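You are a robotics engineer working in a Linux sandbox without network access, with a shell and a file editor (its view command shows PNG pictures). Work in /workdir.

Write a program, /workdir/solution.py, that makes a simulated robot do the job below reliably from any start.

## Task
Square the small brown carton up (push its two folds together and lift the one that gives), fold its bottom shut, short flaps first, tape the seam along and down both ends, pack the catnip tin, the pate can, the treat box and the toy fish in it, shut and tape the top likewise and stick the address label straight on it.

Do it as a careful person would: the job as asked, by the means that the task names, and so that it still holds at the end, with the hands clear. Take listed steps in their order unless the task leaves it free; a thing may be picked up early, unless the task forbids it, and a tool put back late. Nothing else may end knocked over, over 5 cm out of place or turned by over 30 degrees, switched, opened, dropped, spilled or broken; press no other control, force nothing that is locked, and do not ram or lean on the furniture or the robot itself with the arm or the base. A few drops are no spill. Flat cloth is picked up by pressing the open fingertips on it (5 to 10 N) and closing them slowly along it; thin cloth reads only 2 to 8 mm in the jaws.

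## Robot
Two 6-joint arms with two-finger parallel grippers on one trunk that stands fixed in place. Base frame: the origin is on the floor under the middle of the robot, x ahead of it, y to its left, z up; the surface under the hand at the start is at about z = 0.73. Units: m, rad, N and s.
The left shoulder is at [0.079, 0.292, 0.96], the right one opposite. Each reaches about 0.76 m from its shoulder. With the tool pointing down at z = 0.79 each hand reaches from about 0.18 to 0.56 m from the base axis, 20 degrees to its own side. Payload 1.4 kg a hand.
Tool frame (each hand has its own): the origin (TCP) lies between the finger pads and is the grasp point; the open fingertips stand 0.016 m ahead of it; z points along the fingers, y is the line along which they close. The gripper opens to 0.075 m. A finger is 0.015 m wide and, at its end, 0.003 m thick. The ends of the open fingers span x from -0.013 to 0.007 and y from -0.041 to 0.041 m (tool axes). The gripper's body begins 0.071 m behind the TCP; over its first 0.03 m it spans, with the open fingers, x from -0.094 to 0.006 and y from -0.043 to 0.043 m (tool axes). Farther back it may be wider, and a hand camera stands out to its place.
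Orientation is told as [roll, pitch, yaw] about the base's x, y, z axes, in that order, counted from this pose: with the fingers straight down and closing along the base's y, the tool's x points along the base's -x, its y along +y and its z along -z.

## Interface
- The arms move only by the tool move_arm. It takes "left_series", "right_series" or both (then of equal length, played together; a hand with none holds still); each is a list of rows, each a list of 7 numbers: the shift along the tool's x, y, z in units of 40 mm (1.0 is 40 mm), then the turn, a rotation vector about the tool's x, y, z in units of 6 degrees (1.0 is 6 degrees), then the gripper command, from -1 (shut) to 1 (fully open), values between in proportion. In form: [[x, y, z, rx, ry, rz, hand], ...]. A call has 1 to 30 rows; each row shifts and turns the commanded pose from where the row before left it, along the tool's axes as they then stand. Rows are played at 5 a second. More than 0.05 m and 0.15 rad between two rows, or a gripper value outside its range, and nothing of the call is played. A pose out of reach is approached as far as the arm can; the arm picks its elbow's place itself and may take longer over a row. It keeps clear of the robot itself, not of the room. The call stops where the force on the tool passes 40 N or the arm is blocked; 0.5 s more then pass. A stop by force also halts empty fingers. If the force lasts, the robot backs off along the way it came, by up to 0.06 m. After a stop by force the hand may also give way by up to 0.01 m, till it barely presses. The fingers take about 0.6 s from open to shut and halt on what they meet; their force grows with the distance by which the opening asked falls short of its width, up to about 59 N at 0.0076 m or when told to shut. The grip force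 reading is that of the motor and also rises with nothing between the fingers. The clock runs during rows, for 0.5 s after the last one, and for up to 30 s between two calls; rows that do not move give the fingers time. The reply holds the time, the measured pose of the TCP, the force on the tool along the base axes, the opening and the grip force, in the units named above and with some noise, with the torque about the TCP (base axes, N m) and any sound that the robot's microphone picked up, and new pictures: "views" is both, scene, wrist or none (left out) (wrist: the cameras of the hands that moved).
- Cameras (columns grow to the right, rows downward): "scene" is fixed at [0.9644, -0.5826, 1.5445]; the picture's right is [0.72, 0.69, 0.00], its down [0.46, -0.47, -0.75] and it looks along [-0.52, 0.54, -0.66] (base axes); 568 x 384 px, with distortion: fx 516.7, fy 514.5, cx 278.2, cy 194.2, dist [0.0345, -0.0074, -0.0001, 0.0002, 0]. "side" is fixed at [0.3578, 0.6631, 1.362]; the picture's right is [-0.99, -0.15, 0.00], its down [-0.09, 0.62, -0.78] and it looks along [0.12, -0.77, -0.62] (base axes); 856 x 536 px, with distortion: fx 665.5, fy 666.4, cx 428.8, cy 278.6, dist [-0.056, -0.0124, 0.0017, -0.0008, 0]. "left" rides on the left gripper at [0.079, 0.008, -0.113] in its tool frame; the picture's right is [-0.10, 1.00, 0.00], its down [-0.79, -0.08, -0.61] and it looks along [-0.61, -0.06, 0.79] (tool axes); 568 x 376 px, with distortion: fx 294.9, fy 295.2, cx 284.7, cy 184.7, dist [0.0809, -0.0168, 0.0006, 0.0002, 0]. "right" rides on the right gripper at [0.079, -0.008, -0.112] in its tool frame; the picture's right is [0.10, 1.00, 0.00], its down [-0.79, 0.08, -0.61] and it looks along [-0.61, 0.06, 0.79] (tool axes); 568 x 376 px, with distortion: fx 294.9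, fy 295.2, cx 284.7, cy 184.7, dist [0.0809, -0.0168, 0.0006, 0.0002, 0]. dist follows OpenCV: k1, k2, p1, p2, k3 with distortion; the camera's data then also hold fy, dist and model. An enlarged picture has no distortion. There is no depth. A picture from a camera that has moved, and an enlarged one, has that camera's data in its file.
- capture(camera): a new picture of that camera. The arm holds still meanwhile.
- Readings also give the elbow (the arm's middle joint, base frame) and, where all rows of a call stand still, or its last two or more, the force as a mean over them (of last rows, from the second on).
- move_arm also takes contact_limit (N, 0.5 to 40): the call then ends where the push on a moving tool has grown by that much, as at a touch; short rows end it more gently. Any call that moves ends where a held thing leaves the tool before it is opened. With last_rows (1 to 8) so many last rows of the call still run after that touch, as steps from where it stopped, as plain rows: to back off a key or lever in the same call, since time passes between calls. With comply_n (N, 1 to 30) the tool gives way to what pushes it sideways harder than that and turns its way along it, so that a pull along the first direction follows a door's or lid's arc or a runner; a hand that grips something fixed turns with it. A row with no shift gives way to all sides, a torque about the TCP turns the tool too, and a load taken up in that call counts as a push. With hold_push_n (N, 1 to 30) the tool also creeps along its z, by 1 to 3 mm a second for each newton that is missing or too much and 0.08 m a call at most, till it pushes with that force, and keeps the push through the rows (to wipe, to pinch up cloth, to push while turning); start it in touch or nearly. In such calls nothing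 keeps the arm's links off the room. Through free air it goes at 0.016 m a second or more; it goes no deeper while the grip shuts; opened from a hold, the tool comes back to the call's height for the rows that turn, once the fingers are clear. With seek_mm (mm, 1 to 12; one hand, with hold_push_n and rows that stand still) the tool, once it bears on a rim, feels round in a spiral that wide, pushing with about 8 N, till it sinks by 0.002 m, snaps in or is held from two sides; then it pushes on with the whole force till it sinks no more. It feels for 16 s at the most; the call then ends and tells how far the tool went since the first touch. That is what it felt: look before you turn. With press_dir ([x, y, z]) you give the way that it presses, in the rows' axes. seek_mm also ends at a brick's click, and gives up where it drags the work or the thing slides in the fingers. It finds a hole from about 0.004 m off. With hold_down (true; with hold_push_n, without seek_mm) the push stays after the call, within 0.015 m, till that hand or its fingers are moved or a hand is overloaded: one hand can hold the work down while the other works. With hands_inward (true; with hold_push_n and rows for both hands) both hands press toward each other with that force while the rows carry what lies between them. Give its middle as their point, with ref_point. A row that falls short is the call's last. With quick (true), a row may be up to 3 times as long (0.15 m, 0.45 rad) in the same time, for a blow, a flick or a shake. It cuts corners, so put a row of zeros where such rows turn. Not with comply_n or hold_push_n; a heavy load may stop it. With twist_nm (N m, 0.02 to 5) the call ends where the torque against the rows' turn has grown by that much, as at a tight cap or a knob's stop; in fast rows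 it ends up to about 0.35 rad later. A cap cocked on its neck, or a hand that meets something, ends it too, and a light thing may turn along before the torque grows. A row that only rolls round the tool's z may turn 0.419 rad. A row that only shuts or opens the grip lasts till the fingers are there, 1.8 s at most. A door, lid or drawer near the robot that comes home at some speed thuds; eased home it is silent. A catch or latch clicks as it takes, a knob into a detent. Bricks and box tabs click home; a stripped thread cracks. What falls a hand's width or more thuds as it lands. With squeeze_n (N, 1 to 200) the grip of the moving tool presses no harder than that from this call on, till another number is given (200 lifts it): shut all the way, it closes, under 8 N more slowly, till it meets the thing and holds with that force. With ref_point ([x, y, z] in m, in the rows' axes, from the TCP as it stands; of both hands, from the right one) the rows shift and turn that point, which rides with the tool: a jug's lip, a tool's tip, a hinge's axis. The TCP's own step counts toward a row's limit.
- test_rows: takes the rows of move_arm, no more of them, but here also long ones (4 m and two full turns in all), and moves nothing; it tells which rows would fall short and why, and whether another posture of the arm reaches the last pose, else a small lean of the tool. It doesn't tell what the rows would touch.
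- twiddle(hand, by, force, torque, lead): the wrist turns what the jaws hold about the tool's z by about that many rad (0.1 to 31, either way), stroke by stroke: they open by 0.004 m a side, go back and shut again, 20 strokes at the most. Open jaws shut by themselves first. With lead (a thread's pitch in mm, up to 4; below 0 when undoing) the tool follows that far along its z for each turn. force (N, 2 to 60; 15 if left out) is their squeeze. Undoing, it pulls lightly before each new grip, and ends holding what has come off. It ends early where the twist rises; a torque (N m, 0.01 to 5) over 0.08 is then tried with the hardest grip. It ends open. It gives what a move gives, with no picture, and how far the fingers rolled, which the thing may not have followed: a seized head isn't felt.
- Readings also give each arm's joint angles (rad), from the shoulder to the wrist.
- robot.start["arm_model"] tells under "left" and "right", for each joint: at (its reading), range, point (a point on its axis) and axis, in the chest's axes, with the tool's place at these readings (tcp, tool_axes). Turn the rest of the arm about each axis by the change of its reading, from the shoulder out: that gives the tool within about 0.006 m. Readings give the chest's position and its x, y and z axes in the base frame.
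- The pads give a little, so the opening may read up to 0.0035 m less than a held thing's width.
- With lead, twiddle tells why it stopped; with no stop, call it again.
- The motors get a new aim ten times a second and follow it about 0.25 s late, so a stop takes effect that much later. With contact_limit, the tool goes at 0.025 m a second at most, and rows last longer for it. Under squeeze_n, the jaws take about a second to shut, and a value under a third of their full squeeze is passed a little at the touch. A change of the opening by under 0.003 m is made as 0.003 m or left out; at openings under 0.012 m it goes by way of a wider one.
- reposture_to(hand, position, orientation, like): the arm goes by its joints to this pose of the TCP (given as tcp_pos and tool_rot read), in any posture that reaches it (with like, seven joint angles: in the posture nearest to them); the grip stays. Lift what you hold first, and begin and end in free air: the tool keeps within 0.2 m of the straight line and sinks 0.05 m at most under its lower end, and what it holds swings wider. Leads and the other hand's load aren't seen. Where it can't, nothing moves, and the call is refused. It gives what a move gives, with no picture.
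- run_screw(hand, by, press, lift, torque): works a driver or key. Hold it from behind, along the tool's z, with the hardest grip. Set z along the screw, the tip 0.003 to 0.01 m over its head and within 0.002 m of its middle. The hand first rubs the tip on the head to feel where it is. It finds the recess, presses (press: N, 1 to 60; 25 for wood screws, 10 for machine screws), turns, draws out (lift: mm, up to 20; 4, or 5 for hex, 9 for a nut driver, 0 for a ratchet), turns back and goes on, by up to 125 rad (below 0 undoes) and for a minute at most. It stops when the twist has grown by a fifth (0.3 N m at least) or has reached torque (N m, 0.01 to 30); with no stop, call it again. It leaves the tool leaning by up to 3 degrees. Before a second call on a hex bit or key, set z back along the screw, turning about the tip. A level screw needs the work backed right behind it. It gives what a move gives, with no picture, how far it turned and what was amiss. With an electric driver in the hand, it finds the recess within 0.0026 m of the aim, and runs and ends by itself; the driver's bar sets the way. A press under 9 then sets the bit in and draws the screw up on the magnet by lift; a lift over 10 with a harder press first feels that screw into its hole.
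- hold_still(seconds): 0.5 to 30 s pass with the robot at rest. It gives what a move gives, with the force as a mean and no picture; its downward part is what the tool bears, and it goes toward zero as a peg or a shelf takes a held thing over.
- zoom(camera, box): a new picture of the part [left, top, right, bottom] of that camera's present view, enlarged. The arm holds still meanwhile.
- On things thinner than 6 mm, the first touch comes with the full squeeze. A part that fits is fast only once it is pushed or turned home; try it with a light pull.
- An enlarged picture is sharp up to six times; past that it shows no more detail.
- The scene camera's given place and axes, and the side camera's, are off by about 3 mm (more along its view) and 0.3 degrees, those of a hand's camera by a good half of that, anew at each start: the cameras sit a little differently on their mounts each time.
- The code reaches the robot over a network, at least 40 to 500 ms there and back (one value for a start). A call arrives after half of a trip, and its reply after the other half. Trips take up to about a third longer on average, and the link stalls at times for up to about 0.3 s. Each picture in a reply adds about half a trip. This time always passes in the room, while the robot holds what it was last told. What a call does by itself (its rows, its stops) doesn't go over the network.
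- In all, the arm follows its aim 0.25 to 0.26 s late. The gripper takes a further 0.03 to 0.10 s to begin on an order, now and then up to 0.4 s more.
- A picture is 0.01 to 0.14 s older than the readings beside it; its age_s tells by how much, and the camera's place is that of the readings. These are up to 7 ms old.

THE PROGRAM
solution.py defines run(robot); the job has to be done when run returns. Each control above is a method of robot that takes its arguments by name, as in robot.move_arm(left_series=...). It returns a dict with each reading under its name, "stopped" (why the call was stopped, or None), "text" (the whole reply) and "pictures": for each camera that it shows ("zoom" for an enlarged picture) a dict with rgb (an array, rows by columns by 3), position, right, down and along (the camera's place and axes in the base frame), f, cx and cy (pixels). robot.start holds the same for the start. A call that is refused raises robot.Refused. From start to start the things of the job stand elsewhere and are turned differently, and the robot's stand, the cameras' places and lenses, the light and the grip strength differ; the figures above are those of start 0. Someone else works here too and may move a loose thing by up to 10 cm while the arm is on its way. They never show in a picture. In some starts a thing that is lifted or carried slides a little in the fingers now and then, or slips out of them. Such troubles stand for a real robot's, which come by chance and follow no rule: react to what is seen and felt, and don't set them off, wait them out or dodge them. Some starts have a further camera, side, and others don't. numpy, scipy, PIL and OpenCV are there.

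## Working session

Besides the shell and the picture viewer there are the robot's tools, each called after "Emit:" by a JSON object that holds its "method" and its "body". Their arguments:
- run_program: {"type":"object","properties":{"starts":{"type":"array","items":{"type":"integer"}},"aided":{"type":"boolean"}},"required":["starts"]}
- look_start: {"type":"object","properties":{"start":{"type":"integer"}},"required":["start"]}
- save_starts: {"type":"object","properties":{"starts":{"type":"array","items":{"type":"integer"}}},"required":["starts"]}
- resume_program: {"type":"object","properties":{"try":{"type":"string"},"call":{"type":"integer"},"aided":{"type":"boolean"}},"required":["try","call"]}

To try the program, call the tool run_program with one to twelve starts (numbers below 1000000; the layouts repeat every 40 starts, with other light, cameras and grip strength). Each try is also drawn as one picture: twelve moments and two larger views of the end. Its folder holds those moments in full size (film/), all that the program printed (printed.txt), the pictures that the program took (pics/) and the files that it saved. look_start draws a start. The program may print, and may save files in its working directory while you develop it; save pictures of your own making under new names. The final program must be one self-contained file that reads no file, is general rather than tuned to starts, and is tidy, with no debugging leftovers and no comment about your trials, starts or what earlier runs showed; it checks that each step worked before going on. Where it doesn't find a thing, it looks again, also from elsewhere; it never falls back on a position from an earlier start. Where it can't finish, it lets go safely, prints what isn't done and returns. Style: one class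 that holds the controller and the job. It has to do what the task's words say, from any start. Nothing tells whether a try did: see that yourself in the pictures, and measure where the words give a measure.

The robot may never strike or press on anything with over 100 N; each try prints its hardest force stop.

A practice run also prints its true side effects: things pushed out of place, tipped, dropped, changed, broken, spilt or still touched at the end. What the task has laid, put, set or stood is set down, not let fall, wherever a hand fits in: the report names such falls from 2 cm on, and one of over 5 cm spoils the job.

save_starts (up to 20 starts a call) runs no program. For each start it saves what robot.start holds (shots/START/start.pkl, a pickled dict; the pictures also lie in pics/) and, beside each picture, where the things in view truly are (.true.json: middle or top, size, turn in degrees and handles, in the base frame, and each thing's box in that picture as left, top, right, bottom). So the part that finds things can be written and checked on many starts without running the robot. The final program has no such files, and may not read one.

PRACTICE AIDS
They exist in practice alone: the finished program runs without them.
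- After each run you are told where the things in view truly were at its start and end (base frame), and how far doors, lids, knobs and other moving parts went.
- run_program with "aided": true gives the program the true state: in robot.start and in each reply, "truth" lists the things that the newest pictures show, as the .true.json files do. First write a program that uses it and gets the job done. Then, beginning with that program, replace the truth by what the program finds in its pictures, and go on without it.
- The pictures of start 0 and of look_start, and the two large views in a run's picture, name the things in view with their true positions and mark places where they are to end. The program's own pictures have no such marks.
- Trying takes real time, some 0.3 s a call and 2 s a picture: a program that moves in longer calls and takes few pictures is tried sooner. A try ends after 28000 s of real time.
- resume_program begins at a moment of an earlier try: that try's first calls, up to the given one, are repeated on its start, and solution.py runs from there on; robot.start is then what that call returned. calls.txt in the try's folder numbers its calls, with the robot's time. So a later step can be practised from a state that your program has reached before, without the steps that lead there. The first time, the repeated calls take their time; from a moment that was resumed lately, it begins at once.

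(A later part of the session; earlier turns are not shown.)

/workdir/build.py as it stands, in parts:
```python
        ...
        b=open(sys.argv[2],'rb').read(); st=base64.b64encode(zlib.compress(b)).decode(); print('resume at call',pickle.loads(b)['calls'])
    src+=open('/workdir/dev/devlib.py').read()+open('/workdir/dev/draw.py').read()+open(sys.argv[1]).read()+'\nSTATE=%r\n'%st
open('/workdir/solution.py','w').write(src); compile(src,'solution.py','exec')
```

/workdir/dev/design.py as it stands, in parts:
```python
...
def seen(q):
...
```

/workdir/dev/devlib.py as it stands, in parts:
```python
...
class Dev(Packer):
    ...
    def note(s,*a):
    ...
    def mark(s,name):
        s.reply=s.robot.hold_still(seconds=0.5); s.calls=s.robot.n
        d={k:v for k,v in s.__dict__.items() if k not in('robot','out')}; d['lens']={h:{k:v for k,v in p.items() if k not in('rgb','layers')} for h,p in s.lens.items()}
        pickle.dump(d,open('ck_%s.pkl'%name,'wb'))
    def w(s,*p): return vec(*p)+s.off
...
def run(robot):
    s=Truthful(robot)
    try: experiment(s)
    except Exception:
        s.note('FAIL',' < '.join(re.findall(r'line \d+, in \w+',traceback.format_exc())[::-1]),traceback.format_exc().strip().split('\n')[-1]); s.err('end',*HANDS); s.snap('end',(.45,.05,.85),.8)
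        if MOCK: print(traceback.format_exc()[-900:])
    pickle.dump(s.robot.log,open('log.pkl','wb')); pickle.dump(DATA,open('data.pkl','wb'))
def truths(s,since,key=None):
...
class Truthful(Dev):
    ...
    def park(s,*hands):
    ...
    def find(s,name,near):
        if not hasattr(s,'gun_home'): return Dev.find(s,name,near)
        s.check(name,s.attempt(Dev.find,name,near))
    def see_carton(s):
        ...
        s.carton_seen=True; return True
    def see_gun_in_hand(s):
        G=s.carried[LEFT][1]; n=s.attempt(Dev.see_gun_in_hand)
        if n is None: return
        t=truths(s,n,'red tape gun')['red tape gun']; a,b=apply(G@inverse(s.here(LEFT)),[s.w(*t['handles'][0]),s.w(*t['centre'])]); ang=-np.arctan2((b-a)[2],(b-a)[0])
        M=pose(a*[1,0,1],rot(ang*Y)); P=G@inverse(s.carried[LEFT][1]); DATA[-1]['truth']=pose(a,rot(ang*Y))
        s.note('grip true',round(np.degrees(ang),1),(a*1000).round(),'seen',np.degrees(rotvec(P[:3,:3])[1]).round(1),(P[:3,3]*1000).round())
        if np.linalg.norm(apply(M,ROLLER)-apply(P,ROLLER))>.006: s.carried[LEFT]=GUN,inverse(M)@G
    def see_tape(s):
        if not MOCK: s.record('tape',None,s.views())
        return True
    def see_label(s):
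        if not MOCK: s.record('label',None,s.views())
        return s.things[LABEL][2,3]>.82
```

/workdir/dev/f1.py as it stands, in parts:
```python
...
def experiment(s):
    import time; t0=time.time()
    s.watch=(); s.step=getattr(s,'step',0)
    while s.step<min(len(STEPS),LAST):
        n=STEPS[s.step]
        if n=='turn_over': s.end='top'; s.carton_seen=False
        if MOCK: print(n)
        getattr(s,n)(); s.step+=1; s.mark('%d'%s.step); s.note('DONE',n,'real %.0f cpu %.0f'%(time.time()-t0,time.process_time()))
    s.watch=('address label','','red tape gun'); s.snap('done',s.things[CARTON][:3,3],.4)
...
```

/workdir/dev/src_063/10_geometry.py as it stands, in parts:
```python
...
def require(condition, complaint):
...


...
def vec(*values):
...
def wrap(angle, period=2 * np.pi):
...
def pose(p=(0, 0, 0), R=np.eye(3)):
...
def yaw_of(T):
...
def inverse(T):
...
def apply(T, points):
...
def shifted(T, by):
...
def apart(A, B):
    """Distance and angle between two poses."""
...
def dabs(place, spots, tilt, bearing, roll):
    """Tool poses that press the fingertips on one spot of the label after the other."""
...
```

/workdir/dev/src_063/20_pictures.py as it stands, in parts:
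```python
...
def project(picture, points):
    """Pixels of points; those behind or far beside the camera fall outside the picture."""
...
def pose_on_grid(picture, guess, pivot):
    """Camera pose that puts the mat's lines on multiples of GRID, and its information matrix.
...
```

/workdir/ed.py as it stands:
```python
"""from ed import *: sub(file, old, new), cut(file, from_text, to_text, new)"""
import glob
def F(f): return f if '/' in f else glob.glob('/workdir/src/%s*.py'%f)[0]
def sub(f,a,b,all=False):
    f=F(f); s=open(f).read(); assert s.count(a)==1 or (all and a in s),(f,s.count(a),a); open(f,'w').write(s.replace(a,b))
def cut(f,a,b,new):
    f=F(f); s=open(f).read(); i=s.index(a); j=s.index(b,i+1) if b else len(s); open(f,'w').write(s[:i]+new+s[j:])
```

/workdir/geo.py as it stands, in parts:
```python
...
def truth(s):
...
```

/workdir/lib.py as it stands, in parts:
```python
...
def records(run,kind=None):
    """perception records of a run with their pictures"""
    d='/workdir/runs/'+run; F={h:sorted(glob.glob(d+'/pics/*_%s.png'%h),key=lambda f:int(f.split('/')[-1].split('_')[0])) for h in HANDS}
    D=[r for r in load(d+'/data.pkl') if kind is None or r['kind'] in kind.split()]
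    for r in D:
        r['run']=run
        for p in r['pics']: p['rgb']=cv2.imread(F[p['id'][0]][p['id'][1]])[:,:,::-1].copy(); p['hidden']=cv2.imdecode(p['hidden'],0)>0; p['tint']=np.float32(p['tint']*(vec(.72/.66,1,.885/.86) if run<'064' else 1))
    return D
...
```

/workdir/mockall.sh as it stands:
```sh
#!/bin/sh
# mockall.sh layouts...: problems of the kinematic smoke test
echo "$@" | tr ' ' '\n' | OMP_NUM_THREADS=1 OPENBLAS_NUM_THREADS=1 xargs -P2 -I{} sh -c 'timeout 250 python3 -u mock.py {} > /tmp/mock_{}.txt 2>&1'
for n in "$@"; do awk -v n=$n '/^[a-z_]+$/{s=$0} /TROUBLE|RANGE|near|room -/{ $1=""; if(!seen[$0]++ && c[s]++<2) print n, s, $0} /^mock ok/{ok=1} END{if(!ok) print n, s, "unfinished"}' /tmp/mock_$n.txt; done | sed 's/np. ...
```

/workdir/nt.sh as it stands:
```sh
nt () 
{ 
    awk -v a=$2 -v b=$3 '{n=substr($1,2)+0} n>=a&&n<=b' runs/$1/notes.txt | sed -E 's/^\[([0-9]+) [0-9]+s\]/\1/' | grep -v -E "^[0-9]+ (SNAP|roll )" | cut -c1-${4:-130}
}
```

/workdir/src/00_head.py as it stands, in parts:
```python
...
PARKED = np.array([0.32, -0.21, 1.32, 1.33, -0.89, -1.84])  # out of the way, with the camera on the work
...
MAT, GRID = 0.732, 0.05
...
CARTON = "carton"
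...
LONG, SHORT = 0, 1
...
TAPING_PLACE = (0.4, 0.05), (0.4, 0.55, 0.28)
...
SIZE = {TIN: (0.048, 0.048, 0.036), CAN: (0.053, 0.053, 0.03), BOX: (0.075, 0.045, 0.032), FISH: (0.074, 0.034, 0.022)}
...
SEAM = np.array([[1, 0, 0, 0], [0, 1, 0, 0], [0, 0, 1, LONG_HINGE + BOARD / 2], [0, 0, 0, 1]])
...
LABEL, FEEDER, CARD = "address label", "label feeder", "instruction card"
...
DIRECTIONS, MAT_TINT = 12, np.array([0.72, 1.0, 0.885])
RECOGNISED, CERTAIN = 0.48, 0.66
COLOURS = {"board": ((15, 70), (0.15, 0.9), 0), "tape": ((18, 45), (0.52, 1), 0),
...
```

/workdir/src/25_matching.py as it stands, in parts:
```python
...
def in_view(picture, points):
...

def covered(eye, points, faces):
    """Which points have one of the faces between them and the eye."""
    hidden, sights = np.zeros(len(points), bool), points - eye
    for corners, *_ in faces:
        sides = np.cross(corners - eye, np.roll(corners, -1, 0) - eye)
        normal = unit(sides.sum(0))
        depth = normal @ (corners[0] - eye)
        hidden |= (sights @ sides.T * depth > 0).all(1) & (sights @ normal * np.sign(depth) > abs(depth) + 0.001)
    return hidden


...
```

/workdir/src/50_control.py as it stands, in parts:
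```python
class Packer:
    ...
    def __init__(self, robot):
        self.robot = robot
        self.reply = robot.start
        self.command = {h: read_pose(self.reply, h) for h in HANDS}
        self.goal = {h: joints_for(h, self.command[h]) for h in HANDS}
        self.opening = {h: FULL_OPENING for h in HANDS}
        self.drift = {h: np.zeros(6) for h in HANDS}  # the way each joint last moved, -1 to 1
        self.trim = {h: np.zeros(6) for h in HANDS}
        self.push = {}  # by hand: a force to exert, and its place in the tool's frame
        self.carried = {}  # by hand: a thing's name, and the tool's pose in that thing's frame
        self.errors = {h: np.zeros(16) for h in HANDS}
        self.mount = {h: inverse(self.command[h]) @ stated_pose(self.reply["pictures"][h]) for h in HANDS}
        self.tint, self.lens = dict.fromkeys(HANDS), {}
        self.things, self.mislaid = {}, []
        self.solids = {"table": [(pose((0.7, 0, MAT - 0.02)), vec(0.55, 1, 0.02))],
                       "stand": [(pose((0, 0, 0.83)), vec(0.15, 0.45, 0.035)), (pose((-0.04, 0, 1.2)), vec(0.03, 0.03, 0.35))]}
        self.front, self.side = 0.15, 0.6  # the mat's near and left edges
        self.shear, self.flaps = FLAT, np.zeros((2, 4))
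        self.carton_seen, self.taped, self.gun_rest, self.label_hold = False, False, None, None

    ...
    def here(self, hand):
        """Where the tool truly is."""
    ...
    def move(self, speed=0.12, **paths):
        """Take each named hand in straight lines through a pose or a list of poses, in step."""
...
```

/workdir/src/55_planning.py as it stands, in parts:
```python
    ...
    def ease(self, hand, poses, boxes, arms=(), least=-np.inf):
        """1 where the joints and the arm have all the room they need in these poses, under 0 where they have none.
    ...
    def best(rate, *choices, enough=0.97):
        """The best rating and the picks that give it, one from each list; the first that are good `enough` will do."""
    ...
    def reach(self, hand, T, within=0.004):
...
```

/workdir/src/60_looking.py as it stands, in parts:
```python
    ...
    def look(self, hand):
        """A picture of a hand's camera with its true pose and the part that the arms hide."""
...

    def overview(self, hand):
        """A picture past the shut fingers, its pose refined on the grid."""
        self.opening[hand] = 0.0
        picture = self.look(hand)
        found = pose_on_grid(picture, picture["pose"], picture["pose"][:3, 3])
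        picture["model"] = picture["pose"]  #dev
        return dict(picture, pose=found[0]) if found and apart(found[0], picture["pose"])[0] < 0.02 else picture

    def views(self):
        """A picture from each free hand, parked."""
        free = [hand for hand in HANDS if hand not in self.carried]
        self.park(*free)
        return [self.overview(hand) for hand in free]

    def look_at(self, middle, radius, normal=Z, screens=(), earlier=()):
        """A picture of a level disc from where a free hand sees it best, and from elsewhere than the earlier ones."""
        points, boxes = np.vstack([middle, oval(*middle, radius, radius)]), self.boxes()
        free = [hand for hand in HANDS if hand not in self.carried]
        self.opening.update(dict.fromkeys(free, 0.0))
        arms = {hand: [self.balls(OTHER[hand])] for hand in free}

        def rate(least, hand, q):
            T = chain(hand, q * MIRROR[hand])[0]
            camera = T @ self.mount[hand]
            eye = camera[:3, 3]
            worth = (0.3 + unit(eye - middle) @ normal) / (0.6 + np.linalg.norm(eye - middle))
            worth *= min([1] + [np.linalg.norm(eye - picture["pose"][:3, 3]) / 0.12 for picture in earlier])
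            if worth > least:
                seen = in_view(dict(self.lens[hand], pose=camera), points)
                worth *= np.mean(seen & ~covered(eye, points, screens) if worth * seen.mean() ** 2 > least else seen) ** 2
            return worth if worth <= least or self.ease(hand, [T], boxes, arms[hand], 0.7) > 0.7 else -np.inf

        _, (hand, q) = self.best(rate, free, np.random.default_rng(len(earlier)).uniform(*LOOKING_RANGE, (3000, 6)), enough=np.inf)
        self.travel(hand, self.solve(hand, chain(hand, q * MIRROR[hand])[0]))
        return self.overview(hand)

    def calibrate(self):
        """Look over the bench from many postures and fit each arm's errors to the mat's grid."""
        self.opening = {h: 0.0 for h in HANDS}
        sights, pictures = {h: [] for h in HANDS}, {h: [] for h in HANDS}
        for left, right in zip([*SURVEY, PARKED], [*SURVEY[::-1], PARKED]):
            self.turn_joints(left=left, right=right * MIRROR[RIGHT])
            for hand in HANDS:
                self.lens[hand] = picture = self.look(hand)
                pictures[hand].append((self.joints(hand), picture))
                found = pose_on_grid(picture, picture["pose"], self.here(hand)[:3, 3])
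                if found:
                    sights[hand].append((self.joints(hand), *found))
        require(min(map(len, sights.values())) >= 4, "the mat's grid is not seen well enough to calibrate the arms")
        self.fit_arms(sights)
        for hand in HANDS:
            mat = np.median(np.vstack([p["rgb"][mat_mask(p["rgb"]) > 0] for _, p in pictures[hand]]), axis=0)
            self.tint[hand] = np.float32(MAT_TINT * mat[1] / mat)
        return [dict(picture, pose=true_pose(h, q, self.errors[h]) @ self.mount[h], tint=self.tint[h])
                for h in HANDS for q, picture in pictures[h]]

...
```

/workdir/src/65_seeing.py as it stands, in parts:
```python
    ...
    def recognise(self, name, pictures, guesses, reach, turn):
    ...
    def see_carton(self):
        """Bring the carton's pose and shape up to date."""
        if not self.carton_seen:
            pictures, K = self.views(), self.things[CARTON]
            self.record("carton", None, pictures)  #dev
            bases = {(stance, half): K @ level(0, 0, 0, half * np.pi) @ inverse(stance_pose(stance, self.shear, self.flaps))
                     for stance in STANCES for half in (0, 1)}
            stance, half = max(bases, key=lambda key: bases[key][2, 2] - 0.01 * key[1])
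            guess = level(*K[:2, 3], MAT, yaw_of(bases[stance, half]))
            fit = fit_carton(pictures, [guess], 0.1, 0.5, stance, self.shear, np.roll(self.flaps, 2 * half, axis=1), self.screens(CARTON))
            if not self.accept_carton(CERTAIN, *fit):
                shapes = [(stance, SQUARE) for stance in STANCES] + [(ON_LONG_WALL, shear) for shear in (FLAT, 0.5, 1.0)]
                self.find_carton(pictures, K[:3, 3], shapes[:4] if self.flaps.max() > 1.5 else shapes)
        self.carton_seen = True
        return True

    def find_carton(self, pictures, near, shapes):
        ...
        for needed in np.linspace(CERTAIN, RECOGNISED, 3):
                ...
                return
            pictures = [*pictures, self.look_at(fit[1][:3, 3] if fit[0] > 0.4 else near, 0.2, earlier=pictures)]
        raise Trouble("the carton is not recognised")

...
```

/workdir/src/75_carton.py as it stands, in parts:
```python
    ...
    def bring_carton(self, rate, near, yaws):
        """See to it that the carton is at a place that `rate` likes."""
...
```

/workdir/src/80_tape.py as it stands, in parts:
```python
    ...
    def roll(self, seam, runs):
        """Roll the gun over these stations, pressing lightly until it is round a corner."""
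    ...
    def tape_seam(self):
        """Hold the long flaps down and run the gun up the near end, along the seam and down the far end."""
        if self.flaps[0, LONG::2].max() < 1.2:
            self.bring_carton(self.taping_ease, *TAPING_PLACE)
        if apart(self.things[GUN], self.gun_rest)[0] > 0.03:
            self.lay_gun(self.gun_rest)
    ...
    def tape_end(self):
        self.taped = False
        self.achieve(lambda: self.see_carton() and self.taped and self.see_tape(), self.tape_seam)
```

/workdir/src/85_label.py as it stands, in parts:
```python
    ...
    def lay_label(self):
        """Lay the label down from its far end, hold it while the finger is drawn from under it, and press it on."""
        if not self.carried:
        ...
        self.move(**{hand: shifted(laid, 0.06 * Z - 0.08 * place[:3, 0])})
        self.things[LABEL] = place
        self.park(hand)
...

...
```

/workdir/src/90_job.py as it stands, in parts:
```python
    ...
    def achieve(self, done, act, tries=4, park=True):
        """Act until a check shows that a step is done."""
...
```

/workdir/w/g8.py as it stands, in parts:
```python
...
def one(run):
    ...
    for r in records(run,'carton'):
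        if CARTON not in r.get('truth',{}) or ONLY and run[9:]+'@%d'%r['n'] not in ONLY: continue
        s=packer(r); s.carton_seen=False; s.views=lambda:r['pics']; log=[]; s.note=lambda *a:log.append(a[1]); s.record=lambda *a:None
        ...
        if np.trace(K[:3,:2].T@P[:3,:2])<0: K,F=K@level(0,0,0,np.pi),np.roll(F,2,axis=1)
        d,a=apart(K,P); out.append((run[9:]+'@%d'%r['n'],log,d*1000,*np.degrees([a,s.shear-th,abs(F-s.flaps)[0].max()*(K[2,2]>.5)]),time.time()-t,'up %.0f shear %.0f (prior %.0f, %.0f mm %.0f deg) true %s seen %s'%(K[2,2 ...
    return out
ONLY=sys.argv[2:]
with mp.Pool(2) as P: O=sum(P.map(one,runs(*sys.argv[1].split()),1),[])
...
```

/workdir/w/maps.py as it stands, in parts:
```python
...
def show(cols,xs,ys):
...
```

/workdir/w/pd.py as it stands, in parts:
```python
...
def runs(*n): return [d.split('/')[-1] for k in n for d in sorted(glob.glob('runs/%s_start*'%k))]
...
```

View /workdir/pics/m.png

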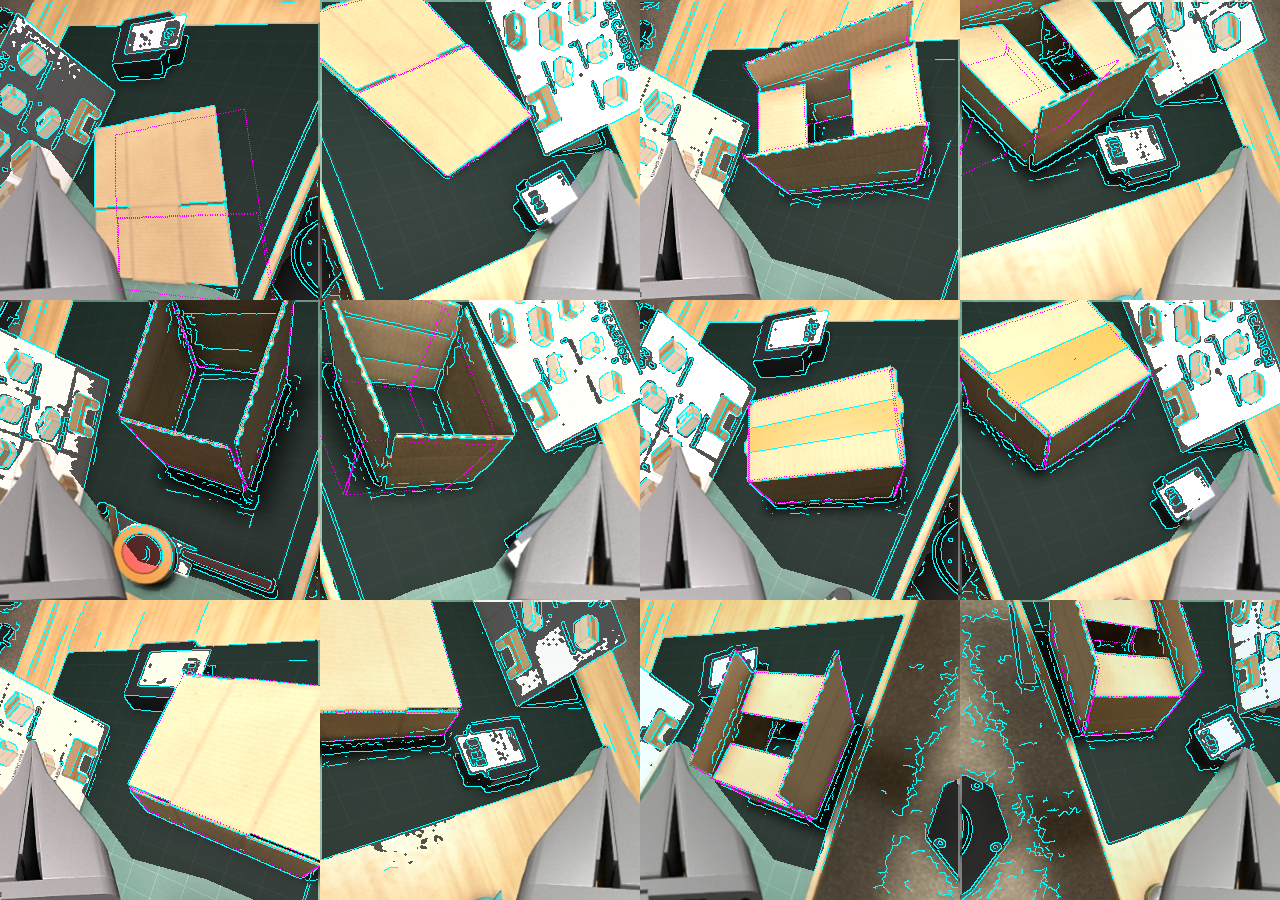

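```bash
cd /workdir && . ./nt.sh; nt 063_start1 108 111; nt 063_start15 316 319; nt 063_start22 213 216; cat > /tmp/a.py <<'EOF'
from w.pd import *
for a in '1@110 15@318 22@215 15@280 15@423 6@206'.split():
    st,n=a.split('@'); r=[r for r in records('063_start%s'%st,'carton') if r['n']==int(n)][0]
    for p in r['pics']:
        g=pose_on_grid(p,p['model'],p['model'][:3,3])
        print(a,p['id'],((p['pose']-p['model'])[:3,3]*1000).round(1),np.degrees(apart(p['pose'],p['model'])[1]).round(2),p.get('age_s'),g and ((g[0]-p['model'])[:3,3]*1000).round(1))
EOF
./r /tmp/a.py
```

```text
110 see carton 0.57 [0.438 0.122 0.738] yaw -65 up 0 shear 2 [0. 0. 0. 0.]
110 off carton [0.439 0.119 0.738] yaw -65 up -0.00 shear 2 [0 0 0 0 0 0 0 0]
110 pick place 1.0 False [0.42 0.02] -2.0 now -1.22
110 pick drag ['left', 'right'] [0.438 0.122 0.738] [-0.017 -0.095  0.   ] [-49.236 -45.837]
318 see carton 0.6 [0.394 0.041 0.859] yaw 22 up 1 shear 88 [-2. 95. -2. 94.]
318 off carton [0.398 0.04  0.858] yaw 22 up 1.00 shear 90 [ -2  98  -1 100   1   0   0   0]
318 pick left 1 [0.75, 0.15]
318 pick right 1 [0.75, 0.35]
319 pick straddle right 0.96
215 see carton 0.61 [0.393 0.003 0.859] yaw 90 up 1 shear 81 [-2.  3.  1.  7.]
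215 off carton [ 0.395 -0.001  0.858] yaw 90 up 1.00 shear 80 [ 1  0 -1  0  0  0  0  0]
215 pick left 0.89 [0.35, 0.25]
215 pick right 0.7 [0.35, 0.25]
1@110 ('left', 14) [18.5 -7.4  0. ] 2.71 0.031 [18.5 -7.4  0. ]
1@110 ('right', 18) [0. 0. 0.] 0.0 0.034 [45.9  2.5  1.3]
15@318 ('left', 31) [-15.3   5.2  -3. ] 1.43 0.091 [-15.3   5.2  -3. ]
15@318 ('right', 29) [-8.5 13.1 -3. ] 9.28 0.094 [-8.5 13.1 -3. ]
22@215 ('left', 18) [0. 0. 0.] 0.0 0.025 None
22@215 ('right', 27) [ -6.6  10.4 -10.4] 5.3 0.047 [ -6.6  10.4 -10.4]
15@280 ('left', 23) [-18.1  -2.4  -0.5] 1.6 0.087 [-18.1  -2.4  -0.5]
15@280 ('right', 27) [11.2 14.8 -4.5] 3.54 0.079 [11.2 14.8 -4.5]
15@423 ('left', 35) [ 3.6  7.9 -7.9] 4.07 0.09 [ 3.6  7.9 -7.9]
15@423 ('right', 33) [0. 0. 0.] 0.0 0.068 None
6@206 ('left', 19) [0. 0. 0.] 0.0 0.027 [49.   1.3 -0.1]
6@206 ('right', 23) [0. 0. 0.] 0.0 0.035 [49.5 52.8  3.4]
```

```bash
cd /workdir && cat > /tmp/a.py <<'EOF'
from w.pd import *
for run in runs('063'):
    D={h:[] for h in HANDS}; N=0
    for r in records(run,'carton find'):
        for p in r['pics'][-2 if r['kind']=='carton' else -1:]:
            N+=1; g=pose_on_grid(p,p['model'],p['model'][:3,3])
            if g:
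                M=g[0]@inverse(p['model']); c=vec(.42,0,.8); d=apply(M,c)-c; d[:2]=wrap(d[:2],GRID); D[p['id'][0]].append((np.linalg.norm(d)*1000,np.degrees(apart(g[0],p['model'])[1])))
    print(run,N,*['%s n%d mm %s deg %s'%(h,len(d),np.percentile(np.array(d)[:,0],(25,50,75,90)).round(1),np.percentile(np.array(d)[:,1],(50,75,90)).round(1)) for h,d in D.items()])
EOF
./r /tmp/a.py; grep -h calibration runs/063_start{1,6,15,22}/notes.txt | sed -E 's/.*calibration //; s/ +/ /g; s/\[.*\] \[.*\] \[/[/' | cut -c1-150
```

```text
063_start1 39 left n20 mm [2.7 3.6 5.5 6.1] deg [1.5 1.8 2.5] right n18 mm [2.2 3.  3.5 3.6] deg [0.6 1.  1.4]
left 13 [ 0.5 2.8 0.1 1. 0.8 0.8 0.2 0.6 0.6 0.9 0.9 0.4 17.2]
right 12 [0.9 0.6 0.5 0.8 1.2 1.3 2.3 0.3 0.5 1.5 1.2 4.8]
left 11 [0.3 3.2 1.1 0.8 1.6 0.7 2.7 0.6 0.2 1. 0.5]
right 11 [0.2 0.6 0.3 1. 1.9 0.6 2.6 0.7 0.3 0.8 1. ]
left 12 [0.4 0.7 0.3 0.3 1.4 0.9 1. 0.7 0.5 0.3 0.6 0.4]
right 12 [ 0.7 1.7 0.5 0.5 0.6 0.9 1.8 0.6 0.9 1.2 0.5 29.8]
left 13 [ 0.8 1.1 0.4 0.7 1. 0.8 0.8 0.3 0.6 0.5 0.8 0.2 27.5]
right 13 [ 0.2 0.5 0.6 0.4 0.6 0.5 0.9 0.5 1.8 0.9 0.6 0.7 23.3]Traceback (most recent call last):
  File "/tmp/a.py", line 9, in <module>
    print(run,N,*['%s n%d mm %s deg %s'%(h,len(d),np.percentile(np.array(d)[:,0],(25,50,75,90)).round(1),np.percentile(np.array(d)[:,1],(50,75,90)).round(1)) for h,d in D.items()])
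                                                                ~~~~~~~~~~~^^^^^
IndexError: too many indices for array: array is 1-dimensional, but 2 were indexed
```

```bash
cd /workdir && cat > /tmp/e.py <<'EOF'
from ed import *
sub('/workdir/lib.py',"; p['tint']=np.float32","; p['pose']=p.get('model',p['pose']); p['tint']=np.float32")
cut('60','''    def overview(self''','''    def look_at''','''    def views(self):
        """A picture from each free hand, parked and with its fingers shut."""
        free = [hand for hand in HANDS if hand not in self.carried]
        self.park(*free)
        self.opening.update(dict.fromkeys(free, 0.0))
        return [self.look(hand) for hand in free]

''')
sub('60','return self.overview(hand)','return self.look(hand)')
sub('60','''                found = pose_on_grid(picture, picture["pose"], self.here(hand)[:3, 3])
''','''                found = left is not PARKED and pose_on_grid(picture, picture["pose"], self.here(hand)[:3, 3])
''')
sub('/workdir/w/g8.py',"d,a=apart(K,P); out","d,a=apart(K,P); E.append((P-K)[:2,3]*1000); out")
sub('/workdir/w/g8.py',"    out=[]\n","    out=[]; E=[]\n")
sub('/workdir/w/g8.py',"    return out\n","    if E: print(run,'bias',np.median(E,0).round(1),flush=True)\n    return out\n")
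sub('/workdir/w/g8.py',"or ONLY and run","or run[9:]+'@%d'%r['n'] in '1@435 1@451 22@387 22@401 2@349 2@432'.split() or ONLY and run")
EOF
./r /tmp/e.py 2>&1 | tail -3; export OMP_NUM_THREADS=1 OPENBLAS_NUM_THREADS=1; time ./r w/g8.py 063 2>&1 | tail -40
```

```text
063_start15 bias [-0.6  1.1]
063_start1 bias [0.3 1.2]
063_start22 bias [-2.4  1.7]
063_start2 bias [-1.   1.2]
063_start6 bias [-2.5 -0.2]
063_start26 bias [0.6 0.2]
063_start8 bias [-1.8 -0.6]
89 score,mm,deg,shear,flap,s: med [0.76 2.02 0.25 0.48 2.24 2.93] p90 [0.8 3.3 1.1 2.6 3.9 4.6]
1@378 0.59 0.6 0mm 0deg shear 0 flap 0 15s up -1 shear 90 (prior 90, 0 mm 0 deg) true [ 2 -0 2 0] seen [ 2 -0 2 0]
15@412 0.63 0.68 2mm 1deg shear 3 flap 3 16s up 1 shear 87 (prior 90, 76 mm 163 deg) true [ 53 100 -18 98] seen [ 50 99 -18 95]
26@189 0.53 0.77 3mm 0deg shear -2 flap 0 24s up -0 shear 4 (prior 80, 109 mm 4 deg) true [-0 -0 1 0] seen [0 0 0 0]
26@260 0.56 0.71 1mm 1deg shear -1 flap 0 25s up 0 shear 44 (prior 80, 106 mm 1 deg) true [ 1 -0 3 -1] seen [0 0 0 0]
6@206 0.76 4mm 0deg shear -1 flap 31 3s up 1 shear 89 (prior 88, 8 mm 0 deg) true [-1 98 -1 94] seen [30 97 -1 93]
8@162 0.47 0.82 2mm 0deg shear 0 flap 0 25s up 0 shear 2 (prior 2, 99 mm 67 deg) true [ 0 -0 0 0] seen [0 0 0 0]
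real	2m52.940s
user	4m28.045s
sys	0m3.630s
```

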